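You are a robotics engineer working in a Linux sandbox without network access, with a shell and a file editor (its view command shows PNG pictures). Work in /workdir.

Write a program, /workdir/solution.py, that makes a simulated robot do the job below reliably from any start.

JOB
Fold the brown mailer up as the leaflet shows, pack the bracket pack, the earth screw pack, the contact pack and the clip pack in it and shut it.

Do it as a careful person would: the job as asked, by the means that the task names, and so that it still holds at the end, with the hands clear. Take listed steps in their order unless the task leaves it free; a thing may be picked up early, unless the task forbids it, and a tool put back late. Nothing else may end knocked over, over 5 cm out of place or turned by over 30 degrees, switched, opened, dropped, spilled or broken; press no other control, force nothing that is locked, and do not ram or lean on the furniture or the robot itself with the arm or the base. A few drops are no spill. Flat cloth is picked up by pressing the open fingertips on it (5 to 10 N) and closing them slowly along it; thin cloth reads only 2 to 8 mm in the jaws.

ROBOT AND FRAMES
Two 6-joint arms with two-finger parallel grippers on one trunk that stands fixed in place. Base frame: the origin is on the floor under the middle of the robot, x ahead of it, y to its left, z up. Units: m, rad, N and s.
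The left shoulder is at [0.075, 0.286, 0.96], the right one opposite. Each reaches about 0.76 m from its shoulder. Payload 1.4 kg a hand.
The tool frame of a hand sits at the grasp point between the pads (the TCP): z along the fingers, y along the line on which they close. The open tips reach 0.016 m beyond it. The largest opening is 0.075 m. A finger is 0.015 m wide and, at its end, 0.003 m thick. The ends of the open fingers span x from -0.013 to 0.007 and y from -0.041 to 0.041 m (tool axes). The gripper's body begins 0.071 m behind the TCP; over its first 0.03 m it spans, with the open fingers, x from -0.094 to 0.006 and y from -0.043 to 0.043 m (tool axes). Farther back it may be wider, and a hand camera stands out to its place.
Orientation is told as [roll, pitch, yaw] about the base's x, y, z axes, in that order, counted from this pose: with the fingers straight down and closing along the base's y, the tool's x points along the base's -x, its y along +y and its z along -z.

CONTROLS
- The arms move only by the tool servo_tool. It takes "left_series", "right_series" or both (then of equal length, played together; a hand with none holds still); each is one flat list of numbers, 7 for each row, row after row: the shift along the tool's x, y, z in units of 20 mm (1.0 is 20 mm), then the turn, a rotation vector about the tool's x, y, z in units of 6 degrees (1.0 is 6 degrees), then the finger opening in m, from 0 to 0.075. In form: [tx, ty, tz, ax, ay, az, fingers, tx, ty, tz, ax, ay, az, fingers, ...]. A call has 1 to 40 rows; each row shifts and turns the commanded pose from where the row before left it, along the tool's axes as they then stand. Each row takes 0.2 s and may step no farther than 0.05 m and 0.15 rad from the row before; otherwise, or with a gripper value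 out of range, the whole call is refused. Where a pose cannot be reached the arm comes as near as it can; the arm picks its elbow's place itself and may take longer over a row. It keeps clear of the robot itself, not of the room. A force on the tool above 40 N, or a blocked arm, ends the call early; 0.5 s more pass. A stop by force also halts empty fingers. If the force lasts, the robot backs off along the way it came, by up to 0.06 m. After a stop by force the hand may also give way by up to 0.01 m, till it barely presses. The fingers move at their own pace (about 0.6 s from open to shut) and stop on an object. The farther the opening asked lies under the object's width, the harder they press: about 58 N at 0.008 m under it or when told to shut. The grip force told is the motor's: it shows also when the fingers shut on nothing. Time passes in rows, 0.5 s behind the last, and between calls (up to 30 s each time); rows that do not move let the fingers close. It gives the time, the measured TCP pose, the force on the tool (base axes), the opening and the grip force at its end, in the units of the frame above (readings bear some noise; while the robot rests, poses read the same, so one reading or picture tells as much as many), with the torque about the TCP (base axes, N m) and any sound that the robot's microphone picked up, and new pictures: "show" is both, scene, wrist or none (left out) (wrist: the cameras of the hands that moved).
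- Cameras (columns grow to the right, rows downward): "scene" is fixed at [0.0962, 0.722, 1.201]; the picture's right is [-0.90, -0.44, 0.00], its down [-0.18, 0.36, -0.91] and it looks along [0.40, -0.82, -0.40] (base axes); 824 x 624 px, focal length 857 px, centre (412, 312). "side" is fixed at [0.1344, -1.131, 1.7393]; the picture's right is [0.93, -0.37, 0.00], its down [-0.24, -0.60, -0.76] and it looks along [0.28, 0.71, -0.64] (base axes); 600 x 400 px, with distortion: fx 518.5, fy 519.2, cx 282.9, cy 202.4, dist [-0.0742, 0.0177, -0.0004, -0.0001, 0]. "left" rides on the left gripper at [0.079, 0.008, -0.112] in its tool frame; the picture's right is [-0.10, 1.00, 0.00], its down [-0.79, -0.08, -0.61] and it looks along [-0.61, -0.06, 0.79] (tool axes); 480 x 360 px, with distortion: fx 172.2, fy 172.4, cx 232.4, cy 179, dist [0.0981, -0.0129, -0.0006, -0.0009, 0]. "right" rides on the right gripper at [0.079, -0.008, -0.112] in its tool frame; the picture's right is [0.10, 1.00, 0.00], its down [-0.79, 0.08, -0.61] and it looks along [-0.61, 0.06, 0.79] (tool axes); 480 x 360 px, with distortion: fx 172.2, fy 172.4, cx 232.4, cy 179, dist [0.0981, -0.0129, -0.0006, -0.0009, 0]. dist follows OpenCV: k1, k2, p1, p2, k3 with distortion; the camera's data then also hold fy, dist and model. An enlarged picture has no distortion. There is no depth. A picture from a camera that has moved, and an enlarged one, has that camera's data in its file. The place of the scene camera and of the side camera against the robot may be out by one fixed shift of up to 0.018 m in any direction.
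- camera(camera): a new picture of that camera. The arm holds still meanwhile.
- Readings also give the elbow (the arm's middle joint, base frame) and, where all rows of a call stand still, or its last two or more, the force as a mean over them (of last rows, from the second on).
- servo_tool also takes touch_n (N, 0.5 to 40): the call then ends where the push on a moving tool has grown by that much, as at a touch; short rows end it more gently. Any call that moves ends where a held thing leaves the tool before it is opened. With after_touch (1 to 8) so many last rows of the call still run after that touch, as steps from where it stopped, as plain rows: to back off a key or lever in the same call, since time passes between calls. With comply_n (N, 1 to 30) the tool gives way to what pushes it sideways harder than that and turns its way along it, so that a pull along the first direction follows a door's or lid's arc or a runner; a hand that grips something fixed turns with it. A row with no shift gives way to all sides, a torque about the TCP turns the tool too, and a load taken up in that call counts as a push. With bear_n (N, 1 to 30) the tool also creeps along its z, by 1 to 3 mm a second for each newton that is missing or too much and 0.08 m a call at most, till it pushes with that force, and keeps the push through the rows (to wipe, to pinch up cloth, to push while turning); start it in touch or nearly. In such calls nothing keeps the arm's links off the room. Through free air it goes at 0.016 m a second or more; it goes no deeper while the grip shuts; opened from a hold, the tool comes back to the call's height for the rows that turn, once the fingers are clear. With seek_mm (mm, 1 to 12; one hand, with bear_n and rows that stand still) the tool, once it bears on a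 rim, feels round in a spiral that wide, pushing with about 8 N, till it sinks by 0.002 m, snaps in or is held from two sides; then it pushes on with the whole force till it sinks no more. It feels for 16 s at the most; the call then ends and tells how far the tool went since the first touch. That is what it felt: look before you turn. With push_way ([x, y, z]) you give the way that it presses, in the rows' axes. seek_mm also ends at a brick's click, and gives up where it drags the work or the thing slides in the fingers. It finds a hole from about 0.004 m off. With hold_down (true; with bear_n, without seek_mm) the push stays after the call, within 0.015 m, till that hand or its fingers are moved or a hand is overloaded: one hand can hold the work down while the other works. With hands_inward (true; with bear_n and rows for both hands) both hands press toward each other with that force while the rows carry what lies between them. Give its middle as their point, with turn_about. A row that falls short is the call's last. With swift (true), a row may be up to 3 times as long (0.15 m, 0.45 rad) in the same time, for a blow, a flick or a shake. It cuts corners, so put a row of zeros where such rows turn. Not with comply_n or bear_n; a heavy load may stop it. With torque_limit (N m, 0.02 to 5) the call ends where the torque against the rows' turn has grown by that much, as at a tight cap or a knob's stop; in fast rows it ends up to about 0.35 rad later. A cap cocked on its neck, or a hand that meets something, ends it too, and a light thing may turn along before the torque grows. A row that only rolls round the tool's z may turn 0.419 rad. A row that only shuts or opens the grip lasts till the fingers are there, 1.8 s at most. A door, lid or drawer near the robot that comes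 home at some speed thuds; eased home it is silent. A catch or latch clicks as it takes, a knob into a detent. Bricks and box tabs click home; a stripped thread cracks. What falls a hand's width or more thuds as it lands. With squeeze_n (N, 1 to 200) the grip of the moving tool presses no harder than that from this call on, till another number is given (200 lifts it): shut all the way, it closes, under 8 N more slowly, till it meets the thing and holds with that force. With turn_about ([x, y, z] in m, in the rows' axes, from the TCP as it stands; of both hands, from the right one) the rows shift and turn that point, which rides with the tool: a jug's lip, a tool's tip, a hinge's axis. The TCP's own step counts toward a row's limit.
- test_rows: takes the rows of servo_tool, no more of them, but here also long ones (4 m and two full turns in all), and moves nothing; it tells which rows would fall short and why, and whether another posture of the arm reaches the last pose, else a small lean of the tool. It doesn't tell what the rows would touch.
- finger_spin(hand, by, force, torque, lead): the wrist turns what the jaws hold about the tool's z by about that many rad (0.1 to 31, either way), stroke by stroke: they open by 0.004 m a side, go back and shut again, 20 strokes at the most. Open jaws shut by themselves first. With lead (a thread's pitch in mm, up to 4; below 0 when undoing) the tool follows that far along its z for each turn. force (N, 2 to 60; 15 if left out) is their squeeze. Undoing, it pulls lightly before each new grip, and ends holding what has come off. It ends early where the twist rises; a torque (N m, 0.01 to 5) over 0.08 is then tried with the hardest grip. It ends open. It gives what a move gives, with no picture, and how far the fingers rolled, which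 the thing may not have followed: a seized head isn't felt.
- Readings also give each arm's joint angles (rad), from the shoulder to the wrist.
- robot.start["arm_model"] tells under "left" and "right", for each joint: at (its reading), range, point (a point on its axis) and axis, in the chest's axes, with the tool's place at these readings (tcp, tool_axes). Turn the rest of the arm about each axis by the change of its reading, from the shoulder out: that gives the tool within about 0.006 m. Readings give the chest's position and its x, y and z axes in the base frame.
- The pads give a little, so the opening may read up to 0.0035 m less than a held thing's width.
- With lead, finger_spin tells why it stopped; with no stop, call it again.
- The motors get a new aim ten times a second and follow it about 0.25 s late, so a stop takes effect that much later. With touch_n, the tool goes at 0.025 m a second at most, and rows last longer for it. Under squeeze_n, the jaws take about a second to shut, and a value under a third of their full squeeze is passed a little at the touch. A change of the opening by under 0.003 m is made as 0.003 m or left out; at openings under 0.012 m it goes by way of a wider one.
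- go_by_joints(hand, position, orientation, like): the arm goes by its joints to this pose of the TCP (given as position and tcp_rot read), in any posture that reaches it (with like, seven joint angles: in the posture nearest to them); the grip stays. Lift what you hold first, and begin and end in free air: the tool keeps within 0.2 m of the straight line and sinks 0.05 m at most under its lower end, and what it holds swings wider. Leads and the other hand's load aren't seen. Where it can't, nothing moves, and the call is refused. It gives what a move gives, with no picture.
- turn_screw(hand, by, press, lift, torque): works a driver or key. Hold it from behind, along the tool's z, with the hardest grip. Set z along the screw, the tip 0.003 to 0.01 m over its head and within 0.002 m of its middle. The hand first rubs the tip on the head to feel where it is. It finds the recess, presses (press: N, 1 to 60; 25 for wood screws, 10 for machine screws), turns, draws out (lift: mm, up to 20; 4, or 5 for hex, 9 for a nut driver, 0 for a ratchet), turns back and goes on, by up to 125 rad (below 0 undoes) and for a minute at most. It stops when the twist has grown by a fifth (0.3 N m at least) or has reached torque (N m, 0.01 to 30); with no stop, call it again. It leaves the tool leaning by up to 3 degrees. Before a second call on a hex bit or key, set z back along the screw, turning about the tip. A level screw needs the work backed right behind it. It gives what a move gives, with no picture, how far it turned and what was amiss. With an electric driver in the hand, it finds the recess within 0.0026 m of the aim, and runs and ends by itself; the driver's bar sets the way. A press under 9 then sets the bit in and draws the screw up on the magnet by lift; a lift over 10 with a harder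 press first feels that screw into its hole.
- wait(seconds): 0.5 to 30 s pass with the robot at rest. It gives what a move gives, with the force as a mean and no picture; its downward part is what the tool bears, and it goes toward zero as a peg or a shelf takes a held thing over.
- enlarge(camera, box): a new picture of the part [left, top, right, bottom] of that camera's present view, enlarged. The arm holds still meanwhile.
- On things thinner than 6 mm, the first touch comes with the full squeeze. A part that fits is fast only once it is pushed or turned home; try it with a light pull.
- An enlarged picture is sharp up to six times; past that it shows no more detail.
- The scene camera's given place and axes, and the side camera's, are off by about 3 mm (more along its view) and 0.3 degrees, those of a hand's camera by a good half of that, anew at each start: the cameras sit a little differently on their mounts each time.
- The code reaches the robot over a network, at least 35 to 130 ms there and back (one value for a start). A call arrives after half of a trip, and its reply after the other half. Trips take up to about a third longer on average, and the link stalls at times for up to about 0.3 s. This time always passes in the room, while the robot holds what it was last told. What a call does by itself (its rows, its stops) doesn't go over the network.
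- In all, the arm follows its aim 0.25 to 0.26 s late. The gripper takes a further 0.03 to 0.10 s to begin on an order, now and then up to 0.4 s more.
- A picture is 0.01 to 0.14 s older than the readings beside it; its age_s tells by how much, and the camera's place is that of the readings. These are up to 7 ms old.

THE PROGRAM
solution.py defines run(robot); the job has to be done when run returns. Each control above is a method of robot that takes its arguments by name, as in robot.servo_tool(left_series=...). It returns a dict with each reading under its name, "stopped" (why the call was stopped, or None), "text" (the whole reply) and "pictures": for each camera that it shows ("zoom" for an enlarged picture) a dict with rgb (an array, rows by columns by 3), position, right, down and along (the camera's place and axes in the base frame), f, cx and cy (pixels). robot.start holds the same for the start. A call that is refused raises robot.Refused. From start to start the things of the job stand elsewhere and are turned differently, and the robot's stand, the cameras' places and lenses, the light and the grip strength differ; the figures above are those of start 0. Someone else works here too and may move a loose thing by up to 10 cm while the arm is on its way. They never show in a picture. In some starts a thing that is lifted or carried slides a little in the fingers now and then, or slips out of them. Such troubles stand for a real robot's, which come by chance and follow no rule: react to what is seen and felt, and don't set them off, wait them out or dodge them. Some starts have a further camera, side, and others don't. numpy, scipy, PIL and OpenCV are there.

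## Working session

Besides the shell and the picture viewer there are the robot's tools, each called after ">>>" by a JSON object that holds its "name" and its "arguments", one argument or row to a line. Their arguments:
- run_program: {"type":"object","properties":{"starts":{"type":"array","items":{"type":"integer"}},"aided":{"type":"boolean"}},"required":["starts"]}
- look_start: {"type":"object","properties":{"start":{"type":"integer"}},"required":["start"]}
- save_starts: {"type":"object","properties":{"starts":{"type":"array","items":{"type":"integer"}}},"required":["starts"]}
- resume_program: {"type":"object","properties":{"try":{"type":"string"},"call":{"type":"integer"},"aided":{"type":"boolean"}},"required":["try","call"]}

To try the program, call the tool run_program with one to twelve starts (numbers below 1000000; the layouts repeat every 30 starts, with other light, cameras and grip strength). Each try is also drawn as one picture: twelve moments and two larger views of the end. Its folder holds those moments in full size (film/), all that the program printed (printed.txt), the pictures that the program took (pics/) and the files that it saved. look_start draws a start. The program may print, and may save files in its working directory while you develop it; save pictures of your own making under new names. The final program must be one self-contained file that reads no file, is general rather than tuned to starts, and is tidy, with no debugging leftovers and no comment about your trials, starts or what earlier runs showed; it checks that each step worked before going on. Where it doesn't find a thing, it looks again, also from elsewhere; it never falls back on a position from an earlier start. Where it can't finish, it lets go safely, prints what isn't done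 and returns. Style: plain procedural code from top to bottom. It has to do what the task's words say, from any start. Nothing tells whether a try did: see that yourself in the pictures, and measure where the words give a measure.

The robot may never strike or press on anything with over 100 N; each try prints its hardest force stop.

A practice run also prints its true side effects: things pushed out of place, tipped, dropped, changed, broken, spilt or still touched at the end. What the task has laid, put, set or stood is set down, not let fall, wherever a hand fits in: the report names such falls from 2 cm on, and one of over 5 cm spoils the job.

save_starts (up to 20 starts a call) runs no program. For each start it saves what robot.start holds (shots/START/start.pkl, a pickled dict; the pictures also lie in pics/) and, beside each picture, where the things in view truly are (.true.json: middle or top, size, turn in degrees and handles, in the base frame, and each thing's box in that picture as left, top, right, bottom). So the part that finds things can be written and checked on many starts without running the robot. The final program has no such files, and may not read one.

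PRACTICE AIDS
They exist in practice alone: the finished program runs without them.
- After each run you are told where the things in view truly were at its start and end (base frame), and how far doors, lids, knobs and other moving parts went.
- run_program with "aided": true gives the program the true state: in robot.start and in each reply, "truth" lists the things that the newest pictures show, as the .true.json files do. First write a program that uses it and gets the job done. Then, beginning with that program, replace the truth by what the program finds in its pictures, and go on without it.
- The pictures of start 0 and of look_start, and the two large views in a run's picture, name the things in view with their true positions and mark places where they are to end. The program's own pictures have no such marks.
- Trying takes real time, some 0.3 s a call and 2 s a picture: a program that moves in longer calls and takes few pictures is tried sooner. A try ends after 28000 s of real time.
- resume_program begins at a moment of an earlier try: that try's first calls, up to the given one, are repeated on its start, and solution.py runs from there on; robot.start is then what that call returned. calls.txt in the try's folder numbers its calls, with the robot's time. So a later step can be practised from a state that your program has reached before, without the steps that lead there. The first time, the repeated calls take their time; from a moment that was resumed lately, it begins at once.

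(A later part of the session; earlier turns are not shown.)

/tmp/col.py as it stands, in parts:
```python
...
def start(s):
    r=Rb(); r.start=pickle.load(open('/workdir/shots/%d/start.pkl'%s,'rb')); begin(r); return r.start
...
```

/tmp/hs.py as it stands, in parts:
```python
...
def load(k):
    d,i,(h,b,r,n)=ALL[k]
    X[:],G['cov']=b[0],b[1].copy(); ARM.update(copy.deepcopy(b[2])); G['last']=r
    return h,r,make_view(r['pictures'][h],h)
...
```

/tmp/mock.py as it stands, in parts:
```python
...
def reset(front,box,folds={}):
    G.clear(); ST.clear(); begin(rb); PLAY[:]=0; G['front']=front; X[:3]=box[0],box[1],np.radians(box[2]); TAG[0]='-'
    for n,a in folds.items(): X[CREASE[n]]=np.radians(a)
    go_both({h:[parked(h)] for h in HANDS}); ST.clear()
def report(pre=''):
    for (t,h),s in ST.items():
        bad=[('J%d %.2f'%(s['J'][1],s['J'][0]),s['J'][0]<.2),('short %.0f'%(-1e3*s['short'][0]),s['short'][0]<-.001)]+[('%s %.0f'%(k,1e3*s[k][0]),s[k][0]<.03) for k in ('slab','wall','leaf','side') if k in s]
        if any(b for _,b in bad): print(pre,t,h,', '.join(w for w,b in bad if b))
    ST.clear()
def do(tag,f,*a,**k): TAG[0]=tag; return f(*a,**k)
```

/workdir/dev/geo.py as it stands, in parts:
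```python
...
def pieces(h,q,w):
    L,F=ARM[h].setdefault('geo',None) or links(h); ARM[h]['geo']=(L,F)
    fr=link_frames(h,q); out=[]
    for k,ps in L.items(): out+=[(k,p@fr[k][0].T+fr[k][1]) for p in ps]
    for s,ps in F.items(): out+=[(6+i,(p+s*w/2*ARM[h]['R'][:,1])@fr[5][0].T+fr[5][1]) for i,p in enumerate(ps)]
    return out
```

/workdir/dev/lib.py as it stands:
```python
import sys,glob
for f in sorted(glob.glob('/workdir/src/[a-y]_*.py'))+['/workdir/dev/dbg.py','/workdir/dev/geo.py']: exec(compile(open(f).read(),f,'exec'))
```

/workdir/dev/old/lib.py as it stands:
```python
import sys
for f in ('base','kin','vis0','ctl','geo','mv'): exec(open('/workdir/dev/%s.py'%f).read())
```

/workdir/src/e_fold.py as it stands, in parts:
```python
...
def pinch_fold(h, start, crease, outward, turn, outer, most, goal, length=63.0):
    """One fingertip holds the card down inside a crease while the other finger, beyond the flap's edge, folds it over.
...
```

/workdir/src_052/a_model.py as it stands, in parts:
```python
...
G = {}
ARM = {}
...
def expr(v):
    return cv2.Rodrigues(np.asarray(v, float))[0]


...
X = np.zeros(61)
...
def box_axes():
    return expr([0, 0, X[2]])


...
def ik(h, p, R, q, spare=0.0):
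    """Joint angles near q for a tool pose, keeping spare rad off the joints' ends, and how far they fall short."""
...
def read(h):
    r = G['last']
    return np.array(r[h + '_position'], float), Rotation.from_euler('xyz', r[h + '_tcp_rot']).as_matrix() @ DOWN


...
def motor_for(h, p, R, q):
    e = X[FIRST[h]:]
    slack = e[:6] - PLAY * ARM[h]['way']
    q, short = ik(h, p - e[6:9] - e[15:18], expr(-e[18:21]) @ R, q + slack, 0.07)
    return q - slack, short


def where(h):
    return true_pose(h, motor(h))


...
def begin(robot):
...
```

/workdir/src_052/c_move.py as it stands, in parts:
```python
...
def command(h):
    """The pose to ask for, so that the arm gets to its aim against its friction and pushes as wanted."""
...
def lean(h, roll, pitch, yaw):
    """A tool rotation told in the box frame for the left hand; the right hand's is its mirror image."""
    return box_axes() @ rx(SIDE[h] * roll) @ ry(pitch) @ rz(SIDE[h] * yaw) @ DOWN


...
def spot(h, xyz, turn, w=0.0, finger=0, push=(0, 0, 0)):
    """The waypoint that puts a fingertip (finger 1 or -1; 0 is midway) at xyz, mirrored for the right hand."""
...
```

```bash
cd /workdir && cat runs/052_start15/printed.txt | cut -c1-260 | head -90; cat /tmp/m1.py; cat /tmp/lay.py
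```

```text
 resync l True [-1. -1.  1.]
 look#0 l OK 0.97 1 moved [46.9  1.2  4.6] err [15.  5.  3.] 
  front 0.144
 look#1 l OK 0.96 9 moved [-11.4   0.4  -0.7] err [2. 5. 0.] 
 look#2 l OK 0.96 23 moved [ 5.8  5.3 -2.8] err [-15.  -5.  -2.] 
 look#3 l OK 0.95 7 moved [3.9 0.5 0.8] err [-16.  -6.  -2.] 
 look#4 l OK 0.96 15 moved [ 3.  -0.7 -1.9] err [-17.  -3.  -2.] 
 look#5 l OK 0.97 6 moved [-0.5 -0.8 -1.7] err [-13.  -0.  -1.] 
 resync r True [-0.  1.  0.]
 look#6 r OK 0.95 2 moved [-15.9   4.6  -0.6] err [-3. -1. -0.] 
  front 0.140
 look#7 r OK 0.97 3 moved [ 1.9 -0.7  0.3] err [-2.  1. -0.] 
 look#8 r OK 0.97 15 moved [ 1.1 -2.9 -3. ] err [-3.  1. -0.] 
 look#9 r OK 0.97 4 moved [ 2.3 -0.6  0.4] err [-3.  2. -0.] 
 look#10 r OK 0.91 7 moved [ 0.7  1.1 -2. ] err [-3.  2. -0.] 
 look#11 r OK 0.97 1 moved [ 0.  -0.8  1.4] err [-3.  2. -0.] 
MARK survey 31 t=54  | 321 -10 0 a-7 t0
 look#12 r OK 0.91 20 moved [ 2.4 -0.7 -1.9] err [-3.  2. -0.] 
  pack clip pack 1.01 [  0.217  -0.303 -19.213] err [-3.  3.] -0
clip pack (0, 30, 0) 1.01 [-0.0001  0.005  -0.2646] r [-28.1 316.3  85.6] e [-2  1 -1] w58.0  | 321 -10 0 a-7 t0  SHORT 3 TIGHT l4:0.16 r4:0.07
lifted r [-65.3 305.2   6.8] e [-2  0 -1] w30.9  | 321 -10 0 a-7 t0 
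 look#13 r OK 0.91 10 moved [-0.1 -0.1 -0.3] err [-4.  3. -0.] 
  pack clip pack 0.65 [  0.226  -0.38  -18.73 ] err [-4.  1.] -1
clip pack (0, 30, 0) 0.65 [ 0.0088 -0.0765  0.4826] r [-29.  314.2  87.9] e [ 0 -1 -1] w58.0  | 321 -10 0 a-7 t0 
 look#14 r OK 0.85 4 moved [ 0.3 -0.2 -0.1] err [-4.  3. -0.] 
  pack clip pack 1.01 [  0.227  -0.378 -18.184] err [-3.  3.] -0
clip pack (0, 30, 0) 1.01 [0.0004 0.0015 0.5462] r [-10.4 388.5  88.6] e [ 0 -1  0] w58.0  | 321 -10 0 a-7 t0  TIGHT r4:0.12
lifted r [-45.7 379.2  37.9] e [-1  0 -2] w37.2  | 321 -10 0 a-7 t0 
down r [ 61.8 409.1   6.2] e [-2  0  0] w37.2  | 321 -10 0 a-7 t0 
 look#15 r OK 0.86 1 moved [-0.5  0.4 -0.1] err [-4.  3. -0.] 
  pack contact pack 1.01 [  0.345  -0.301 -23.495] err [-1.  4.] -0
contact pack (0, 0, 0) 1.01 [0.0002 0.0008 0.819 ] r [ 61.4 288.8  97.6] e [-1  0  0] w56.2  | 321 -10 0 a-7 t0 
lifted r [ 63.5 286.4  38.4] e [ 0  2 -2] w35.4  | 321 -10 0 a-7 t0 
down r [142.7 317.    7.5] e [0 0 1] w35.4  | 321 -10 0 a-7 t0 
 look#16 l OK 0.97 1 moved [-1.1  0.5  0.6] err [-3.  2. -0.] 
1 {'left': (0, 200), 'right': (0, -200)}
 look#17 l OK 0.91 0 moved [ 1.7 -0.   0.1] err [-4.  2. -0.] 
dragged l [-11.1 227.8   4.5] e [-2  1  2] w0.0  | 351 12 1 a2 t0 
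dragged r [ 97.4 158.1   0.3] e [ 1  2 -3] w0.3  | 351 12 1 a2 t0 
 look#18 l OK 0.96 2 moved [ 5.2 -1.9 -0.2] err [-2.  3.  0.] 
MARK prepare 81 t=144  | 351 12 1 a2 t0
 look#19 l OK 0.89 4 moved [ 1.   0.8 -1.1] err [-3.  2.  0.] 
above l [-54.5  65.3  12. ] e [-1  1 -1] w74.4  | 351 12 1 a2 t0  TIGHT l3:0.56
down l [-56.6  66.    8. ] e [0 0 0] w74.1  | 351 12 1 a2 t0  STOP  TIGHT l3:0.56
squeeze l [-64.5  69.2   2.8] e [0 0 0] w64.7  | 349 12 1 a3 t0  STOP  TIGHT l3:0.56
6 l [-64.3  66.    7.7] e [0 0 0] w61.9 fwa=7 | 349 12 1 a3 t0  STOP stopped in row 5 (left hand): the force on the tool passed its limit at 40 N (the readings are from after the stop); the commanded TIGHT l3:0.58
open l [-65.   67.1   6.1] e [-11   2   3] w74.6  | 349 12 1 a3 t0 
 resync l True [0. 0. 6.]
done l [-51.4  65.4  94.7] e [1 0 3] w74.9  | 350 12 1 a3 t0 
 look#20 l OK 0.96 1 moved [ 0.9 -0.6  0.8] err [-2.  2. -0.] fwa=-0/0
MARK front 96 t=167  | 350 12 1 a3 t0
 look#21 l OK 0.87 3 moved [ 0.9  1.2 -0.9] err [-3.  2. -0.] 
above l [-54.7  65.8  11.3] e [-1  1 -1] w74.9  | 350 12 1 a3 t0  TIGHT l3:0.56
down l [-56.5  66.6   7.9] e [0 0 0] w74.9  | 350 12 1 a3 t0  STOP  TIGHT l3:0.55
squeeze l [-63.9  68.2   5.3] e [0 0 0] w65.3  | 347 12 1 a3 t0  STOP  TIGHT l3:0.55
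6 l [-66.3  70.3   1.1] e [0 0 0] w62.7 fwa=5 | 347 12 1 a3 t0  STOP  TIGHT l3:0.57
open l [-64.9  66.    7.7] e [0 0 0] w61.4 fwa=8 | 347 12 1 a3 t0  STOP stopped in row 3 (left hand): the force on the tool passed its limit at 42 N (the readings are from after the stop); the commanded
 resync l True [1. 1. 6.]
done l [-53.9  63.8  92.4] e [-1 -1  1] w74.9  | 349 11 1 a2 t0 
 look#22 l OK 0.95 1 moved [-0.5 -0.6  0.8] err [-2.  3.  0.] fwa=-0/0
MARK front 111 t=188  | 349 11 1 a2 t0
 look#23 l OK 0.87 4 moved [ 0.9  1.3 -1. ] err [-3.  3.  1.] 
above l [-52.6  62.7  12.6] e [ 0 -2  1] w74.9  | 349 11 1 a2 t0  TIGHT l3:0.56
down l [-54.5  63.1   8.4] e [0 0 0] w74.9  | 349 11 1 a2 t0  STOP  TIGHT l3:0.55
squeeze l [-65.   62.5   7.1] e [0 0 0] w61.4  | 348 11 1 a3 t0  STOP  TIGHT l3:0.56
6 l [-67.5  65.6   2.2] e [0 0 0] w60.6 fwa=4 | 348 11 1 a3 t0  STOP  TIGHT l3:0.58
open l [-69.4  69.   -0. ] e [0 0 0] w60.3 fwa=10 | 348 11 1 a3 t0  STOP 
 resync l True [-2.  3.  3.]
done l [-53.2  68.2  88.2] e [ 0  3 -3] w74.9  | 348 11 1 a3 t0  STOP stopped in row 2 (left hand): the arm was blocked (hand on something outside); the commanded pose is now the measured one
 look#24 l OK 0.96 1 moved [ 0.9 -0.8  0.8] err [-2.  3. -0.] fwa=-0/0
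MARK front 128 t=211  | 348 11 1 a3 t0
 look#25 l OK 0.88 3 moved [ 1.   1.  -0.8] err [-3.  2. -0.] 
above l [-53.8  66.3  11.5] e [ 0  2 -1] w74.9  | 348 11 1 a3 t0  TIGHT l3:0.55
down l [-56.3  66.8   7.8] e [0 0 0] w74.9  | 348 11 1 a3 t0  STOP  TIGHT l3:0.55
squeeze l [-63.5  67.4   6.7] e [0 0 0] w65.0  | 346 11 1 a3 t0  STOP  TIGHT l3:0.55
6 l [-65.5  70.3   1.6] e [0 0 0] w62.4 fwa=3 | 345 11 1 a3 t0  STOP  TIGHT l3:0.57
open l [-68.1  73.7  -0.7] e [0 0 0] w66.3  | 346 11 1 a3 t0  STOP 
 resync l True [-2.  4.  4.]
done l [-53.9  64.7  92.1] e [-1  0  0] w74.9  | 346 11 1 a3 t0  STOP stopped in row 2 (left hand): the force on the tool passed its limit at 53 N (the readings are from after the stop); the commanded
 look#26 l OK 0.96 1 moved [ 1.8 -0.8  0.6] err [-3.  3. -0.] fwa=0/0
MARK front 143 t=232  | 346 11 1 a3 t0
 look#27 l OK 0.89 2 moved [ 0.8  0.9 -0.7] err [-3.  3.  0.] 
above l [-53.   66.2  12.2] e [ 0  1 -1] w74.9  | 346 11 1 a3 t0  TIGHT l3:0.55
down l [-55.   65.7   8.1] e [0 0 0] w74.9  | 346 11 1 a3 t0  STOP  TIGHT l3:0.54
squeeze l [-63.8  66.    6.9] e [0 0 0] w62.7  | 343 11 1 a3 t0  STOP  TIGHT l3:0.55
6 l [-66.7  69.2   1.9] e [0 0 0] w61.1 fwa=4 | 344 11 1 a3 t0  STOP  TIGHT l3:0.56
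open l [-69.4  72.5  -0.6] e [0 0 0] w60.8 fwa=11 | 344 11 1 a3 t0  STOP 
 resync l True [-1.  2.  4.]
done l [-52.5  65.2  92.1] e [0 0 0] w74.9  | 344 11 1 a3 t0  STOP stopped in row 2 (left hand): the force on the tool passed its limit at 50 N (the readings are from after the stop); the commanded
 look#28 l OK 0.98 1 moved [ 2.  -0.6  0.6] err [-3.  3.  0.] fwa=0/0
exec(open('/tmp/mock.py').read())
for front,box in ((.15,(.35,-.02,22)),(.15,(.34,0,28)),(.15,(.36,0.0,30)),(.25,(.40,-.02,22)),(.31,(.42,-.02,22))):
    print('--',front,box); reset(front,box,{'front wall':82})
    do('take',take_wall,'right',on_wall_middle); do('peek',peek,'left',(60,170,150),(-15,-10,-40)); do('fork',fork_back_wall,'left'); X[CREASE['back wall']]=1.27
    do('peek2',peek,'left',*BESIDE); do('flatten',flatten_back_wall,'left',160); report()
for front,box in ((.15,(.36,0,12)),(.15,(.36,0,22)),(.25,(.391,.02,-3)),(.25,(.41,0,12)),(.25,(.41,0,22)),(.31,(.47,0,12)),(.31,(.47,0.03,22))):
    print('--',front,box); reset(front,box)
    for st in (0,20,60):
        G['minw']=0
        do('pinch%d'%st,lambda:(pinch_fold('left', st, (-61.5, 65), (-1, 0), (-22, 0, -90), -1, 40 if st > 40 else 44, 141)))
    do('peek',peek,'left', (-50, 110, 130), (-10, 0, -80))
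    report()
import sys
exec(open('/workdir/dev/lib.py').read())
import json,glob
def things(s):
    T={}
    for f in glob.glob('/workdir/shots/%d/pics/*.true.json'%s):
        d=json.load(open(f))
        for t in (d if isinstance(d,list) else d.get('things',d)): T[t['name']]=t
    return T
ims=[];S=320
P=lambda p:(int(S/2-p[1]*S/1.3),int(S*.72-(p[0]-.05)*S/1.3))
names=set()
for s in range(30):
    T=things(s); names|={n for n in T if 'mailer' not in n}
    im=np.full((int(S*.75),S,3),255,np.uint8)
    m=T['brown mailer']; X[:]=0; X[:3]=*m['centre'][:2],np.radians(m['yaw']+90)
    for n,(R,t) in frames(X).items():
        pts=np.array([(x,y,0) for x,y in PANELS[n][3]])/1000@R.T+t
        cv2.fillPoly(im,[np.array([P(p) for p in pts])],(140,190,220))
    for n,c in (('bracket pack',(255,0,0)),('earth screw pack',(0,160,0)),('contact pack',(0,130,255)),('clip pack',(0,0,220)))+tuple((n,(90,90,90)) for n in T if 'mailer' not in n and 'pack' not in n):
        if n not in T: print(s,'no',n); continue
        t=T[n]; a=np.array([(x,y,0) for x,y in rect(-.5,.5,-.5,.5)])*[*t['size'][:2],0]@rz(t['yaw']).T+t.get('centre',t.get('top'))
        cv2.fillPoly(im,[np.array([P(p) for p in a])],c)
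    for g in (1,-1):
        cv2.circle(im,P((.075,g*.286)),int(.48*S/1.3),(180,180,180))
    cv2.putText(im,str(s),(3,14),0,.5,(0,0,0)); cv2.rectangle(im,(0,0),(S-1,int(S*.75)-1),(0,0,0)); ims.append(im)
sheet(ims,6); print(names)
```

```bash
cd /workdir && grep -n "MARK fold_right_ears" -A60 runs/052_start9/printed.txt | cut -c1-220; grep -n "MARK fold_back_wall" -A75 runs/052_start20/printed.txt | cut -c1-220
```

```text
143:MARK fold_right_ears 234 t=439 bwa=72 fwa=72 lowa=-4 rbea=88 rfea=84 | 445 3 2 a8 t1
144- look#35 r FAILED 0.60 9 moved [ 0.1  0.  -0.3] err [-15.  -3.  -2.] fwa=77/72 rfea=87/84 rbea=91/88
145- look#36 r OK 0.85 3 moved [-6.7  3.3  0. ] err [-10.  -5.  -1.] fwa=77/72 rfea=87/84 rbea=91/88
146- look#37 r OK 0.65 9 moved [ 5.6 -4.7 -0.8] err [-14.  -3.  -2.] fwa=76/72 rfea=87/84 rbea=91/88
147-grip r [-64.6  44.2  21.1] e [1 1 0] w2.1 bwa=72 fwa=76 rbea=88 rfea=84 | 443 3 2 a8 t1 
148- look#38 l OK 0.86 1 moved [ 0.9 -0.6 -0.1] err [-12.  -1.  -1.] lowa=-0/-4 rfea=87/84 rbea=91/88
149-push l [ 62.2 122.4 135.6] e [-1  0 -6] w0.0 bwa=92 fwa=78 lbea=-19 llwi=6 lowa=-4 li=2 rbea=88 rfea=84 | 424 2 5 a-5 t3 
150-done l [ 61.7 227.4 167.2] e [ 2 -2 -4] w0.0 bwa=89 fwa=75 rbea=88 rfea=84 | 424 2 2 a-6 t1 
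151- look#39 l OK 0.86 0 moved [-0.8 -0.2 -0. ] err [-12.  -1.  -0.] bwa=90/89 rfea=87/84 rbea=91/88
152-behind l [ 89.3 131.2  26.4] e [-5  1 -8] w0.0 fwa=75 lbea=-33 lowa=-3 rbea=88 rfea=84 | 425 0 2 a-7 t1 
153-30 l [ 36.  136.1  23.4] e [-11  -3  -3] w0.0 fwa=75 lbea=-20 lowa=-3 rbea=88 rfea=84 | 425 0 2 a-7 t1 
154-90 l [16.2 98.6 32.7] e [-7 -7  3] w0.0 fwa=75 lbea=-20 lowa=-3 rbea=88 rfea=84 | 425 0 2 a-7 t1 
155-135 l [40.6 69.9 40.5] e [ 6 -5  5] w0.0 bwa=80 fwa=75 lbea=-20 lowa=-3 rbea=88 rfea=84 | 425 0 2 a-7 t1 
156-follow 2.5 l [46.3 65.2 37.4] e [ 7 -4  5] w0.0 bwa=80 fwa=75 lbea=-20 lowa=-3 rfea=84 | 425 0 2 a-7 t1 
157-follow 3.3 l [47.2 65.7 32.9] e [ 3 -1  1] w0.0 bwa=80 fwa=75 lbea=-20 lowa=-3 rbea=88 rfea=84 | 425 0 2 a-7 t1 
158-follow 3.2 l [46.5 65.5 32.5] e [ 3 -1  1] w0.0 bwa=80 fwa=75 lbea=-20 lowa=-3 rbea=88 rfea=84 | 425 0 2 a-7 t1 
159-done l [ 37.3 134.7  74.4] e [8 0 7] w0.0 fwa=75 lbea=-20 lowa=-2 rbea=88 rfea=84 | 425 0 2 a-7 t1 
160- look#40 l OK 0.92 1 moved [-5.9  0.7 -0.1] err [-11.  -1.  -1.] bwa=82/80 lbea=-25/? rfea=87/84 rbea=91/88
161-behind l [ 95.5 128.7  22.5] e [-5  2 -6] w0.0 fwa=74 lbea=-42 lowa=-2 rbea=88 rfea=84 | 426 -2 1 a-8 t0  TIGHT l3:0.50
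162-23 l [ 45.6 136.2  26.7] e [-8 -3 -2] w0.0 fwa=74 lbea=-20 lowa=-2 rbea=88 rfea=84 | 426 -2 1 a-8 t0 
163-83 l [ 23.  101.7  38.3] e [-4 -8  4] w0.0 fwa=74 lbea=-20 lowa=-2 rbea=88 rfea=84 | 426 -2 1 a-7 t0 
164-141 l [42.6 69.1 37. ] e [ 3 -3  1] w0.0 bwa=79 fwa=74 lbea=-20 lowa=-2 rbea=88 rfea=84 | 426 -2 1 a-7 t0 
165-follow 1.8 l [51.3 64.2 37. ] e [ 5 -3  3] w0.0 bwa=79 fwa=74 lbea=-20 lowa=-2 rfea=84 | 426 -2 1 a-7 t0 
166-follow 2.4 l [51.9 63.7 32.6] e [ 1 -1  0] w0.0 bwa=79 fwa=74 lbea=-20 lowa=-2 rfea=84 | 426 -2 1 a-7 t0 
167-follow 2.9 l [51.8 63.8 32.1] e [1 0 0] w0.0 bwa=79 fwa=74 lbea=-20 lowa=-2 rfea=84 | 426 -2 1 a-7 t0 
168-done l [ 40.9 140.1  71.3] e [8 5 0] w0.0 fwa=74 lbea=-20 rbea=88 rfea=84 | 426 -2 1 a-7 t0 
169- look#41 l OK 0.94 1 moved [-3.   1.2 -0.1] err [-11.  -1.  -1.] bwa=81/79 lbea=-22/? rfea=87/84 rbea=91/88
170-behind l [ 97.3 129.8  24. ] e [-3  1 -4] w0.0 fwa=74 lbea=-44 lowa=-2 rbea=88 rfea=84 | 427 -3 1 a-8 t0  TIGHT l3:0.35 l4:0.13
171-26 l [ 46.6 136.4  28.8] e [-6 -2  0] w0.0 fwa=74 lbea=-21 lowa=-2 rbea=88 rfea=84 | 427 -3 1 a-8 t0 
172-86 l [ 25.1 100.   40.7] e [-2 -8  6] w0.0 fwa=74 lbea=-21 rbea=88 rfea=84 | 427 -3 1 a-8 t0 
173-147 l [46.6 66.5 36.5] e [ 3 -3  1] w0.0 bwa=79 fwa=74 lbea=-21 rfea=84 | 427 -3 1 a-8 t0 
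174-follow 2.0 l [54.  62.9 34.3] e [ 3 -2  1] w0.0 bwa=79 fwa=74 lbea=-21 rbea=88 rfea=84 | 427 -3 1 a-8 t0 
175-follow 2.2 l [56.5 62.5 32.2] e [1 0 1] w0.0 bwa=78 fwa=74 lbea=-21 rbea=88 rfea=84 | 427 -3 1 a-8 t0 
176-follow 2.2 l [56.1 62.8 31.6] e [1 0 0] w0.0 bwa=78 fwa=74 lbea=-21 rbea=88 rfea=84 | 427 -3 1 a-8 t0 
177-done l [ 37.9 133.8  76.8] e [ 4 -1  5] w0.0 fwa=74 lbea=-21 rbea=88 rfea=84 | 427 -3 1 a-8 t0 
178- look#42 l OK 0.89 0 moved [-2.3  0.4  0.1] err [-12.  -1.  -1.] bwa=78/78 lbea=-21/? rfea=87/84 rbea=91/88
179-Stopped: the left back ear does not stay in. Not done: folding the left ears, folding the left side, folding the right side, creasing the tuck flap, packing, folding the wings, shutting the lid
119:MARK fold_back_wall 208 t=393 rbea=-17 | 385 -15 1 a20 t1
120- look#29 l OK 0.86 5 moved [1.4 1.9 0.6] err [ 3. -2.  1.] 
121-grip l [-64.2  45.7  20.1] e [ 1  1 -1] w2.2 bwa=88 fwa=79 lbea=-17 lowa=-2 | 385 -15 1 a20 t1  TIGHT l3:0.57
122- look#30 r OK 0.91 1 moved [-3.7 -3.1  0.4] err [ 2. -0.  0.] 
123-behind r [ 94.1 130.9  31.9] e [-2  0  0] w0.0 bwa=87 fwa=77 lowa=-2 rbea=-16 | 401 2 2 a-12 t1 
124-30 r [ 43.  139.6  26.6] e [-4 -2 -1] w0.0 fwa=78 lowa=-2 rbea=30 | 396 0 2 a-14 t0 
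125-90 r [ 37.4 116.4  34.1] e [ 12 -10   2] w0.0 bwa=93 fwa=80 rbea=51 | 391 5 1 a-13 t0  TIGHT r3:0.55
126-135 r [40.9 87.7 31.7] e [  7 -11  -2] w0.0 bwa=92 fwa=80 rbea=96 rlwi=8 | 401 15 1 a-9 t0  TIGHT r3:0.56
127-follow 3.5 r [47.4 85.7 30.2] e [  7 -15  -3] w0.0 bwa=92 fwa=80 rbea=90 rlwi=5 | 403 17 0 a-8 t0 
128-follow 4.5 r [52.5 81.1 29.2] e [  8 -14  -3] w0.0 bwa=92 fwa=80 rbea=90 rlwi=5 | 405 20 1 a-7 t0 
129-follow 4.4 r [52.5 80.8 29.2] e [  8 -14  -3] w0.0 bwa=92 fwa=80 rbea=89 rlwi=5 | 406 20 0 a-7 t0 
130-done r [ 30.9 133.1  70.6] e [1 1 2] w0.0 fwa=80 rbea=50 | 402 14 1 a-11 t0  TIGHT r3:0.54
131- look#31 r OK 0.90 4 moved [ -3.3 -10.1   0.1] err [4. 0. 0.] bwa=89/88 rbea=55/?
132-behind r [ 40.4 139.7  33.4] e [-1  1  0] w0.0 fwa=80 rbea=50 | 401 12 1 a-11 t0  TIGHT r3:0.48
133-79 r [ 21.6 108.9  34.2] e [-3  4  4] w0.0 bwa=84 fwa=80 rbea=87 | 402 12 1 a-11 t0  TIGHT r3:0.60
134-115 r [22.7 82.4 36.9] e [-3  6  4] w0.0 bwa=82 fwa=80 rbea=116 | 402 12 1 a-11 t0  TIGHT r3:0.59
135-141 r [36.2 72.5 34.3] e [0 0 1] w0.0 bwa=75 fwa=79 rbea=132 | 402 11 1 a-11 t0 
136-follow 1.5 r [41.9 68.4 31.9] e [-1 -1  0] w0.0 bwa=73 fwa=79 rbea=141 | 403 11 1 a-11 t0 
137-follow 2.4 r [48.  63.2 32.8] e [1 0 2] w0.0 bwa=73 fwa=79 rbea=152 | 403 11 1 a-11 t0 
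138-follow 2.7 r [47.9 63.7 32. ] e [1 0 1] w0.0 bwa=73 fwa=79 rbea=152 | 403 11 1 a-11 t0 
139-done r [ 36.2 137.7  68.5] e [ 6 -3  1] w0.0 fwa=79 rbea=88 | 403 10 1 a-11 t0  TIGHT r3:0.58
140- look#32 r OK 0.94 1 moved [-0.9  2.3  0. ] err [ 4.  1. -0.] bwa=73/73 rbea=91/?
141- look#33 r OK 0.95 1 moved [ 1.9 -2.9  0.3] err [4. 0. 0.] 
142-behind r [-90.2 138.1  36.3] e [0 1 0] w0.0 bwa=73 fwa=78 rbea=88 | 414 2 2 a5 t1  TIGHT r3:0.51
143-35 r [-53.6 135.5  37.9] e [-4  1  0] w0.0 bwa=73 fwa=77 lowa=-2 rbea=88 rfea=23 | 421 8 2 a7 t1 
144-83 r [-29.2 110.1  43.3] e [0 1 1] w0.0 bwa=73 fwa=77 lowa=-3 rbea=88 rfea=70 | 422 9 2 a8 t1 
145-115 r [-28.4  92.2  42.6] e [ 1 -4  1] w0.0 bwa=73 fwa=77 lowa=-3 rbea=88 rfea=103 | 421 9 2 a7 t1 
146-follow 1.2 r [-31.2  85.8  41.7] e [ 2 -5  1] w0.0 bwa=73 fwa=77 lowa=-3 rbea=88 rfea=123 | 421 9 2 a7 t1 
147-follow 1.6 r [-34.6  77.   41. ] e [ 1 -1  1] w0.0 bwa=73 fwa=77 lowa=-3 rbea=88 rfea=146 | 421 8 2 a7 t1 
148-follow 1.5 r [-35.7  74.5  40.9] e [0 2 1] w0.0 bwa=73 fwa=77 lowa=-3 rbea=88 rfea=150 | 421 8 2 a7 t1 
149-done r [-32.  133.1  83. ] e [4 1 2] w0.0 bwa=73 fwa=77 lowa=-3 rbea=88 rfea=86 | 421 7 2 a7 t1 
150- look#34 r OK 0.95 3 moved [-14.9  -1.2  -0. ] err [ 5. -1. -0.] bwa=75/73 lowa=0/-3 rfea=87/86
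151-MARK fold_right_ears 259 t=486 bwa=73 fwa=77 lowa=-3 rbea=88 rfea=86 | 426 13 2 a8 t1
152- look#35 r OK 0.83 12 moved [-3.9 -0.9 -1.4] err [ 2. -4. -1.] rbea=91/88
153-grip r [-61.6  42.7  22.3] e [3 2 1] w2.2 bwa=73 fwa=78 rbea=88 rfea=86 | 428 13 2 a8 t1 
154- look#36 l OK 0.85 1 moved [ 1.7 -4.1 -0.6] err [2. 1. 0.] lowa=0/-3 rbea=91/88
155-push l [ 64.7 123.1 133. ] e [ 0  1 -8] w0.0 bwa=92 fwa=81 lbea=-17 llwi=4 lowa=-3 rbea=88 rfea=86 | 409 3 5 a-7 t3 
156-done l [ 61.6 229.4 163.7] e [ 2  0 -8] w0.0 bwa=89 fwa=78 rbea=88 rfea=86 | 409 3 2 a-7 t1 
157- look#37 l OK 0.82 0 moved [-0.5  0.6  0. ] err [2. 1. 1.] bwa=90/89 rbea=91/88
158-behind l [ 87.3 132.6  24.2] e [ -5   0 -10] w0.0 fwa=78 lbea=-29 rbea=87 rfea=86 | 411 0 1 a-8 t0 
159-33 l [ 32.9 135.4  22.7] e [-12  -3  -4] w0.0 fwa=78 lbea=-17 rbea=87 rfea=86 | 411 0 1 a-8 t0 
160-93 l [15.7 95.8 31.1] e [-7 -8  1] w0.0 fwa=78 lbea=-17 rbea=87 rfea=86 | 411 0 1 a-8 t0 
161-135 l [35.8 72.1 36.6] e [ 2 -3  3] w0.0 bwa=81 fwa=78 lbea=-17 rbea=87 rfea=86 | 411 0 1 a-8 t0 
162-follow 0.3 l [41.3 67.9 34.7] e [ 2 -2  3] w0.0 bwa=81 fwa=78 lbea=-17 rbea=87 rfea=86 | 411 0 1 a-8 t0 
163-follow 0.6 l [45.6 65.  33.6] e [ 2 -1  2] w0.0 bwa=81 fwa=78 lbea=-17 rbea=87 rfea=86 | 411 0 1 a-8 t0 
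164-follow 1.6 l [43.  65.8 29.8] e [ 0 -1 -1] w0.0 bwa=81 fwa=78 lbea=-17 rbea=87 rfea=86 | 411 0 1 a-8 t0 
165-done l [ 32.8 136.9  67.9] e [4 2 1] w0.0 fwa=78 lbea=-17 rbea=87 rfea=86 | 411 0 1 a-8 t0 
166- look#38 l OK 0.93 1 moved [-6.7  1.1 -0.1] err [3. 1. 0.] bwa=83/81 lbea=-19/? rbea=91/87
167-behind l [ 97.  129.6  25.1] e [-1 -1 -5] w0.0 fwa=77 lbea=-11 rbea=87 rfea=86 | 411 -1 1 a-8 t0 
168-29 l [ 44.  138.9  26.8] e [-6  0 -1] w0.0 fwa=78 lbea=38 rbea=87 rfea=86 | 411 0 1 a-8 t0 
169-89 l [ 18.8 101.5  34.3] e [-7 -4  0] w0.0 fwa=78 lbea=93 rbea=87 rfea=86 | 411 0 1 a-8 t0 
170-141 l [41.6 71.9 39.6] e [1 0 2] w0.0 bwa=74 fwa=77 lbea=132 rbea=87 rfea=86 | 411 -1 1 a-8 t0 
171-follow 1.0 l [45.8 70.  33.1] e [ 0  3 -1] w0.0 bwa=72 fwa=77 lbea=140 rbea=87 rfea=86 | 412 -1 1 a-8 t0 
172-follow 1.3 l [50.7 64.1 33. ] e [0 0 1] w0.0 bwa=71 fwa=77 lbea=150 rbea=87 rfea=86 | 412 -1 1 a-8 t0 
173-follow 1.3 l [50.2 63.8 32.1] e [0 0 0] w0.0 bwa=71 fwa=77 lbea=150 rbea=87 rfea=86 | 412 -1 1 a-8 t0 
174-done l [ 37.9 140.9  70.8] e [5 6 0] w0.0 fwa=77 lbea=87 rbea=87 rfea=86 | 412 -1 1 a-8 t0 
175- look#39 l OK 0.93 0 moved [-2.3  0.4  0.3] err [ 2.  1. -0.] bwa=71/71 lbea=88/? rbea=91/87
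176-behind l [-92.5 139.   34.3] e [-3 -1 -2] w0.0 fwa=77 lbea=87 rbea=87 rfea=86 | 412 -1 1 a-8 t0 
177-35 l [-52.6 134.9  37.7] e [-3 -2  0] w0.0 fwa=77 lbea=87 lfea=32 rbea=87 rfea=86 | 415 -4 1 a-10 t0 
178-83 l [-31.6 110.7  42. ] e [-2  0  0] w0.0 fwa=77 lbea=87 lfea=73 rbea=87 rfea=86 | 415 -4 1 a-10 t0 
179-115 l [-30.1  91.3  41.6] e [-1  3  0] w0.0 fwa=77 lbea=87 lfea=106 rbea=87 rfea=86 | 415 -4 1 a-10 t0 
180-follow 0.8 l [-32.8  84.   41. ] e [0 3 0] w0.0 fwa=77 lbea=87 lfea=124 rbea=87 rfea=86 | 415 -4 1 a-10 t0 
181-follow 1.0 l [-36.9  76.   40.4] e [-1  0  0] w0.0 fwa=77 lbea=87 lfea=143 rbea=87 rfea=86 | 415 -4 1 a-10 t0 
182-follow 1.1 l [-36.7  75.5  40.5] e [-1  0  0] w0.0 fwa=77 lbea=87 lfea=144 rbea=87 rfea=86 | 415 -4 1 a-10 t0 
183-done l [-33.4 134.9  82.2] e [2 0 1] w0.0 fwa=77 lbea=87 lfea=83 rbea=87 rfea=86 | 415 -4 1 a-9 t0 
184- look#40 l OK 0.93 1 moved [-6.5  0.7 -0.1] err [ 2.  2. -0.] bwa=70/71 lfea=83/83 rbea=91/87
185-push l [ 65.9 122.6 140.1] e [ 1  1 -1] w0.0 bwa=92 fwa=78 lbea=87 lfea=83 llwi=4 li=2 rbea=87 rfea=86 | 414 -3 2 a-9 t1  TIGHT l3:0.58
186-done l [ 61.3 229.7 170.9] e [ 1  0 -1] w0.0 bwa=89 fwa=77 lfea=83 rbea=87 rfea=86 | 414 -3 1 a-9 t0 
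187- look#41 l OK 0.94 0 moved [ 1.9 -0.1  0.1] err [ 2.  1. -0.] bwa=89/89 rbea=91/87
188-MARK fold_left_ears 314 t=598 bwa=89 fwa=77 lfea=83 rbea=87 rfea=86 | 414 -3 1 a-9 t0
189- look#42 l OK 0.92 0 moved [-2.2 -2.  -0.2] err [ 1.  1. -0.] rbea=91/87
190-tilt r [-61.3  52.8  51.1] e [ 3 -2  2] w2.3 bwa=86 fwa=70 lfea=83 lowa=-6 rbea=87 rfea=86 rowa=3 | 416 -2 28 a-1 t11 
191-under l [-13.9 210.8  16.7] e [-2  2 -3] w0.0 bwa=85 fwa=70 lfea=83 lowa=-6 rbea=87 rfea=86 rowa=4 | 415 -3 27 a-1 t11 
192-level l [-13.4 202.8  43.5] e [-2 -1 -2] w0.0 fwa=78 lbea=87 lfea=83 liwa=7 lowa=24 lwto=8 rbea=87 rfea=86 | 414 5 1 a-1 t0 
193-64 l [-13.8 150.3  97.2] e [-2 -2  2] w8.1 fwa=78 lbea=87 lfea=83 liwa=7 lowa=60 lwto=8 rbea=87 rfea=86 | 414 5 1 a-1 t0 
194-88 l [-15.6 109.1 103.3] e [-3 -2  0] w55.6 fwa=86 lbea=89 lfea=89 liwa=5 lowa=85 lwto=6 rbea=87 rfea=86 | 414 5 1 a-1 t0 
```

```bash
cd /workdir && cat > /tmp/m4.py <<'E'
exec(open('/tmp/mock.py').read())
for h in ('right','left'):
  for front,box in ((.15,(.36,0,10)),(.15,(.375,0,15)),(.15,(.375,0.02,15)),(.15,(.385,0.02,21)),(.25,(.41,0.02,15)),(.25,(.41,0.0,21)),(.25,(.43,0.02,18))):
    print('--',h,front,box); reset(front,box)
    for st in (0,60):
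        G['minw']=0
        do('pinch%d'%st,lambda:(pinch_fold(h, st, (-61.5, 65), (-1, 0), (-22, 0, -90), -1, 40 if st > 40 else 44, 141)))
    do('peek',peek,h, (-50, 110, 130), (-10, 0, -80))
    report()
E
python /tmp/m4.py; grep -h -B1 -A3 "^dragged l" runs/05[012]_*/printed.txt | grep -v "look#\|resync" | cut -c1-120 | head -60
```

```text
-- right 0.15 (0.36, 0, 10)
 pinch60 r J4 0.07
-- right 0.15 (0.375, 0, 15)
 pinch60 r J4 0.07, short 49
-- right 0.15 (0.375, 0.02, 15)
 pinch60 r J4 0.07, short 57
-- right 0.15 (0.385, 0.02, 21)
 pinch60 r J4 0.07, short 56
-- right 0.25 (0.41, 0.02, 15)
 pinch60 r J4 0.07, short 56
-- right 0.25 (0.41, 0.0, 21)
 pinch60 r J4 0.07, short 24
-- right 0.25 (0.43, 0.02, 18)
 pinch60 r J4 0.07, short 28
-- left 0.15 (0.36, 0, 10)
 pinch0 l slab 23
-- left 0.15 (0.375, 0, 15)
-- left 0.15 (0.375, 0.02, 15)
-- left 0.15 (0.385, 0.02, 21)
-- left 0.25 (0.41, 0.02, 15)
-- left 0.25 (0.41, 0.0, 21)
-- left 0.25 (0.43, 0.02, 18)
dragged l [-230.8 -140.4    2.9] e [-1  1  0] w0.0  | 478 79 1 a226 t0 
dragged r [144.3   9.8   2.8] e [8 4 0] w0.0  | 478 79 1 a226 t0 
1 {'left': (-95, -20), 'right': (210, -60)}
dragged l [ -16.1 -166.6    5.6] e [-4  5  2] w0.0  | 448 120 1 a269 t0  SHORT 5 TIGHT l3:0.36 l4:0.04
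dragged r [153.8 -84.7   2.1] e [ 0 -3 -1] w0.0  | 448 120 1 a269 t0 
1 {'left': (-95, 80), 'right': (95, -80)}
dragged l [ -87.7 -102.9    3.9] e [-7 19  1] w0.0  | 421 107 1 a-60 t0  SHORT 2 TIGHT l3:0.44 l4:0.04
dragged r [141.7  19.4   2.4] e [-3 -1 -1] w0.0  | 421 107 1 a-60 t0 
1 {'left': (-30, 140), 'right': (30, -140)}
dragged l [-106.6  -32.3    5.7] e [10  8  3] w0.0  | 382 74 1 a-10 t0  SHORT 2 TIGHT l3:0.34 l4:0.04 r4:0.12
dragged r [161.1 100.6   2.4] e [-1  3 -1] w0.0  | 382 74 1 a-10 t0 
1 {'left': (0, 200), 'right': (0, -200)}
dragged l [-45.1 133.5   5.2] e [4 2 2] w0.0  | 397 36 1 a7 t0 
dragged r [103.  229.2   1.9] e [-6  6 -1] w0.0  | 397 36 1 a7 t0 
1 {'left': (0, 200), 'right': (0, -200)}
dragged l [-16.8 182.6   4.5] e [2 2 2] w0.3  | 401 24 1 a11 t0 
dragged r [ 18.7 215.8   1.6] e [-4  1 -1] w0.0  | 401 24 1 a11 t0 
MARK prepare 122 t=266  | 401 24 1 a12 t0
--
dragged l [-142.4  234.9    2.6] e [-8 -3  0] w0.0  | 450 4 1 a12 t0  TIGHT l3:0.57 l4:0.12
dragged r [120.2  76.3   1.4] e [ 2 -4 -2] w0.0  | 450 4 1 a12 t0 
1 {'left': (0, 200), 'right': (0, -200)}
dragged l [-16.9 208.5   3.8] e [0 0 1] w0.0  | 454 13 1 a17 t0  SHORT 42 TIGHT r3:0.36 r4:0.07
dragged r [ 28.  190.5   1.5] e [-2 -2 -2] w0.0  | 454 13 1 a17 t0 
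MARK prepare 83 t=155  | 454 13 1 a17 t0
--
dragged l [-11.1 227.8   4.5] e [-2  1  2] w0.0  | 351 12 1 a2 t0 
dragged r [ 97.4 158.1   0.3] e [ 1  2 -3] w0.3  | 351 12 1 a2 t0 
MARK prepare 81 t=144  | 351 12 1 a2 t0
--
dragged l [-46.8 190.9   5.1] e [-7  2  2] w0.5  | 399 22 1 a9 t0 
dragged r [ 67.6 193.8   2.1] e [-4  1 -1] w0.1  | 399 22 1 a9 t0 
MARK prepare 77 t=148  | 399 22 1 a9 t0
--
dragged l [ -56.4 -179.2    6.1] e [0 7 3] w0.0  | 425 36 1 a-1 t0 
dragged r [243.8 202.7  -1.6] e [ 4 -5 -5] w0.3  | 425 36 1 a-1 t0 
1 {'left': (0, 200), 'right': (0, -200)}
dragged l [-54.  177.3   4.1] e [1 0 1] w0.0  | 424 25 1 a12 t0 
dragged r [ 50.5 209.2  -1.2] e [-4 -2 -4] w0.0  | 424 25 1 a12 t0 
MARK prepare 70 t=137  | 424 25 1 a12 t0
```

```bash
cd /workdir && cat dev/e32.py; cat runs/053_start15/printed.txt | cut -c1-250; sed -n 1,60p dev/geo.py
```

```text
def run(robot):
    restore(robot); h='left'; X0=X.copy(); A0=copy.deepcopy(ARM[h])
    reach(h, spot(h,(-55,65,100),(-22,0,-90),OPEN)); A0=copy.deepcopy(ARM[h]); seen=set()
    for roll in (-22,-12):
      for yaw in (0,10,22):
        out=''
        for x in (0.345,0.355,0.365,0.375,0.385):
            X[:3]=x,0.02,np.radians(yaw); ARM[h]=copy.deepcopy(A0)
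            def rolled(deg, z, w, force=0):
                axis = np.cross(box_axes() @ (-1,0,0), (0, 0, 1))
                p, R, _, push = spot(h, (-53,65,z), expr(axis * np.radians(deg)) @ lean(h, roll,0,-90), w, 1, (0, 0, -force))
                return p, R, w, push * (1, 1, 1, 0.7 if deg < -2 else 1)
            c=plan(h,[rolled(-3,12,OPEN),rolled(-3,3,OPEN),rolled(-3,3,0.072,20)],.03,.13)[-1]
            p0,R0=A0['cmd']; row=[*((c[0]-p0)@R0/.02),*(logr(R0.T@c[1])/np.radians(6)),OPEN]
            t=robot.test_rows(left_series=[float(v) for v in row])['text']
            t=' '.join(l for l in t.split('\n') if not l.startswith(('t:','truth','chest','right','left_')))
            k=t[:60]
            if k not in seen and len(seen)<3: seen.add(k); print(t[:500])
            out+=' %.3f:%s'%(x,'BAD' if 'short' in t and 'no row' not in t.lower() else 'ok')+'(%d)'%len(t)
        print(roll,yaw,out,ARM[h]['q'].round(2))
left hand would fall short: row 1 (row 1: the arm would meet the robot's body; short by 0.046 m and 0.087 rad; no clear posture reaches the last pose from here; it does with the tool turned by [-0.052, 0.506, -0.105] rad about the base axes)
every row is in reach
-22 0  0.345:BAD(241) 0.355:BAD(241) 0.365:BAD(241) 0.375:ok(21) 0.385:ok(21) [ 0.71  0.39  2.38  0.03  1.33 -0.77]
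-22 10  0.345:BAD(158) 0.355:BAD(240) 0.365:BAD(240) 0.375:BAD(240) 0.385:ok(21) [ 0.79  0.39  2.39 -0.04  1.41 -0.52]
-22 22  0.345:BAD(160) 0.355:BAD(240) 0.365:BAD(239) 0.375:BAD(239) 0.385:BAD(159) [ 0.88  0.41  2.36 -0.06  1.52 -0.24]
-12 0  0.345:BAD(240) 0.355:BAD(241) 0.365:ok(21) 0.375:ok(21) 0.385:ok(21) [ 0.79  0.45  2.25  0.21  1.48 -0.71]
-12 10  0.345:BAD(241) 0.355:BAD(240) 0.365:BAD(240) 0.375:ok(21) 0.385:ok(21) [ 0.85  0.47  2.23  0.19  1.52 -0.48]
-12 22  0.345:BAD(237) 0.355:BAD(237) 0.365:BAD(159) 0.375:ok(21) 0.385:ok(21) [ 0.91  0.5   2.16  0.21  1.58 -0.21]
# offline convex model of the arms (dev only)
import numpy as np, itertools
def boxp(x,y,z): return np.array(list(itertools.product(x,y,z)),float)
def cyl(a,b,r,n=10):
    a,b=np.array(a,float),np.array(b,float); d=(b-a)/np.linalg.norm(b-a); u=np.cross(d,[.3,.5,.8]); u/=np.linalg.norm(u); v=np.cross(d,u)
    c=[r*(np.cos(t)*u+np.sin(t)*v) for t in np.arange(n)*2*np.pi/n]
    return np.vstack([a+c,b+c])
# finger (+y side), tool frame mm, inner face at y=0
GFINGER=[np.vstack([boxp((-5,4),(0,3),(15,)),boxp((-8,4),(0,3.5),(12,)),boxp((-18,5),(0,6),(0,))]),
        np.vstack([boxp((-18,5),(0,6),(0,)),boxp((-57,6),(2,17),(-47,))]),
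        np.vstack([boxp((-57,6),(2,17),(-47,)),boxp((-94,6),(3,28),(-63,-70))])]
def hand_parts(g):
    c=np.array([86,8*g,-123]); Rc=np.array([[-.1*g,1,0],[-.79,-.08*g,-.61],[-.61,-.06*g,.79]])
    return [boxp((-94,6),(-46,46),(-71,-91)), cyl((-44,0,-91),(-44,0,-137),29), boxp((-90,-70),(-14,14),(-91,-111)),
            boxp((-20,80),(8*g-4,8*g+4),(-127,-119)), boxp((-12,12),(-12,12),(-12,12))@Rc+c]
def link_frames(h,q):
    """transform of each link from the arm_model pose"""
    a=ARM[h]; R=np.eye(3); t=np.zeros(3); out=[]
    for w,c,d in zip(a['axis'],a['point'],q-a['at']):
        Q=expr(w*d); t=t+R@(c-Q@c); R=R@Q; out.append((R,t))
    return out
def links(h):
    """convex pieces per link in world at the arm_model pose"""
    a=ARM[h]; P=a['point']; A=a['axis']; g=1 if h=='left' else -1
    T=lambda v: v/1000@a['R'].T+a['tcp']
    z=a['R'][:,2]; o=T(np.array([-44,0,0.])); n=A[4]
    j5=o+z*((P[4]-o)@z); n=n*np.sign((P[4]-j5)@n)
    mid=lambda p: p-A[1]*((p-P[0])@A[1])
    e,w=mid(P[2]),mid(P[3]); s=mid(P[1])
    L={1:[cyl(s,e,.036)],2:[cyl(e,w,.036),cyl(e-A[1]*.04,e+A[1]*.04,.04)],
       3:[cyl(w-A[1]*.035,w+A[1]*.035,.032),cyl(w,j5+(w-j5)*.55,.033),cyl(j5+n*.030-z*.005,j5+n*.090-z*.005,.034)],
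       4:[cyl(T(np.array([-44,0,-137.])),T(np.array([-44,0,-198.])),.03)],5:[T(p) for p in hand_parts(g)]}
    return L,{s_:[T(p*[1,s_,1]) for p in GFINGER] for s_ in (1,-1)}
def pieces(h,q,w):
    L,F=ARM[h].setdefault('geo',None) or links(h); ARM[h]['geo']=(L,F)
    fr=link_frames(h,q); out=[]
    for k,ps in L.items(): out+=[(k,p@fr[k][0].T+fr[k][1]) for p in ps]
    for s,ps in F.items(): out+=[(6+i,(p+s*w/2*ARM[h]['R'][:,1])@fr[5][0].T+fr[5][1]) for i,p in enumerate(ps)]
    return out
```

```bash
cd /workdir && cat > /tmp/m5.py <<'E'
exec(open('/workdir/dev/lib.py').read())
class Rb: Refused=KeyError
rb=Rb(); rb.start=pickle.load(open('/workdir/shots/15/start.pkl','rb')); begin(rb); h='left'
def slab(q,w):
    best=(9,)
    for i,(k,p) in enumerate(pieces(h,q,w)):
        if k<2: continue
        P=np.vstack([p]+([(p[:len(p)//2]*s+p[len(p)//2:]*(1-s)) for s in (.25,.5,.75)] if k in (2,3) else [])); x,y,z=P.T
        d=np.where((x<.16)&(abs(z-.85)<.03),-np.minimum(.16-x,.03-abs(z-.85)),np.hypot(np.maximum(x-.16,0),np.maximum(abs(z-.85)-.03,0)))
        best=min(best,(d.min(),i,P[d.argmin()].round(3).tolist()))
    return best
def test(roll,box,y=65,deg=-3,force=20,yw=-90,gap=8.5):
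    X[:3]=box[0],box[1],np.radians(box[2]); a=ARM[h]
    axis = np.cross(box_axes() @ (-1,0,0), (0, 0, 1))
    p, R, _, push = spot(h, (-61.5+gap,y,3), expr(axis * np.radians(deg)) @ lean(h, roll,0,yw), .072, 1, (0, 0, -force))
    q,short=motor_for(h,p,R,np.array([0.79,0.39,2.39,-0.04,1.41,-0.52])); a.update(q=q,push=push*(1,1,1,.7),w=.072,way=np.array([0,-1,0,0,0,0.]))
    c=command(h); qc=ik(h,c[0],c[1],q)[0]; lo,hi=a['range'].T
    return slab(qc,.072),np.minimum(q-lo,hi-q),short
if __name__=='__main__':
  for roll in (-22,-12):
    for yaw in (0,10,22):
        print(roll,yaw,['%.0f/%d'%(1e3*test(roll,(x,.02,yaw))[0][0],test(roll,(x,.02,yaw))[0][1]) for x in (0.345,0.355,0.365,0.375,0.385)],test(roll,(.365,.02,yaw))[0][2])
  print()
  for roll in (-22,-12,-4):
    for y in (65,30,0):
      for by,yaw in ((.02,5),(.02,15),(-.02,15),(-.02,22)):
        r=test(roll,(.36,by,yaw),y); r2=test(roll,(.375,by,yaw),y,40,22,gap=40)
        print(roll,y,by,yaw,'slab %.0f'%(1e3*r[0][0]),'J4 at 40: %.2f'%r2[1][3],'short %.0f'%(1e3*r2[2]))
E
python /tmp/m5.py
```

```text
-22 0 ['-6/17', '3/17', '12/17', '19/17', '28/17'] [0.172, 0.058, 0.825]
-22 10 ['-6/7', '2/7', '11/7', '13/17', '17/17'] [0.171, 0.138, 0.826]
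-22 22 ['-16/11', '-7/11', '-0/7', '9/7', '17/17'] [0.16, 0.105, 0.824]
-12 0 ['0/17', '9/17', '17/17', '26/17', '35/17'] [0.176, 0.134, 0.813]
-12 10 ['6/17', '8/17', '10/17', '17/17', '25/17'] [0.165, 0.104, 0.811]
-12 22 ['-2/7', '7/7', '11/17', '15/17', '22/17'] [0.159, 0.066, 0.809]

-22 65 0.02 5 slab 7 J4 at 40: 0.35 short 0
-22 65 0.02 15 slab 1 J4 at 40: 0.58 short 0
-22 65 -0.02 15 slab 3 J4 at 40: 0.61 short 0
-22 65 -0.02 22 slab -1 J4 at 40: 0.81 short 0
-22 30 0.02 5 slab 11 J4 at 40: 0.35 short 0
-22 30 0.02 15 slab 11 J4 at 40: 0.57 short 0
-22 30 -0.02 15 slab 13 J4 at 40: 0.59 short 0
-22 30 -0.02 22 slab 12 J4 at 40: 0.78 short 0
-22 0 0.02 5 slab 15 J4 at 40: 0.33 short 0
-22 0 0.02 15 slab 19 J4 at 40: 0.55 short 0
-22 0 -0.02 15 slab 22 J4 at 40: 0.56 short 0
-22 0 -0.02 22 slab 23 J4 at 40: 0.74 short 0
-12 65 0.02 5 slab 9 J4 at 40: 0.20 short 0
-12 65 0.02 15 slab 9 J4 at 40: 0.38 short 0
-12 65 -0.02 15 slab 14 J4 at 40: 0.37 short 0
-12 65 -0.02 22 slab 12 J4 at 40: 0.53 short 0
-12 30 0.02 5 slab 14 J4 at 40: 0.16 short 0
-12 30 0.02 15 slab 15 J4 at 40: 0.34 short 0
-12 30 -0.02 15 slab 21 J4 at 40: 0.31 short 0
-12 30 -0.02 22 slab 23 J4 at 40: 0.46 short 0
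-12 0 0.02 5 slab 19 J4 at 40: 0.10 short 0
-12 0 0.02 15 slab 23 J4 at 40: 0.28 short 0
-12 0 -0.02 15 slab 29 J4 at 40: 0.22 short 0
-12 0 -0.02 22 slab 33 J4 at 40: 0.38 short 0
-4 65 0.02 5 slab 16 J4 at 40: 0.08 short 0
-4 65 0.02 15 slab 13 J4 at 40: 0.23 short 0
-4 65 -0.02 15 slab 17 J4 at 40: 0.18 short 0
-4 65 -0.02 22 slab 19 J4 at 40: 0.31 short 0
-4 30 0.02 5 slab 21 J4 at 40: 0.07 short 4
-4 30 0.02 15 slab 23 J4 at 40: 0.15 short 0
-4 30 -0.02 15 slab 27 J4 at 40: 0.07 short 0
-4 30 -0.02 22 slab 30 J4 at 40: 0.21 short 0
-4 0 0.02 5 slab 26 J4 at 40: 0.07 short 8
-4 0 0.02 15 slab 31 J4 at 40: 0.07 short 1
-4 0 -0.02 15 slab 36 J4 at 40: 0.07 short 6
-4 0 -0.02 22 slab 42 J4 at 40: 0.07 short 1
```

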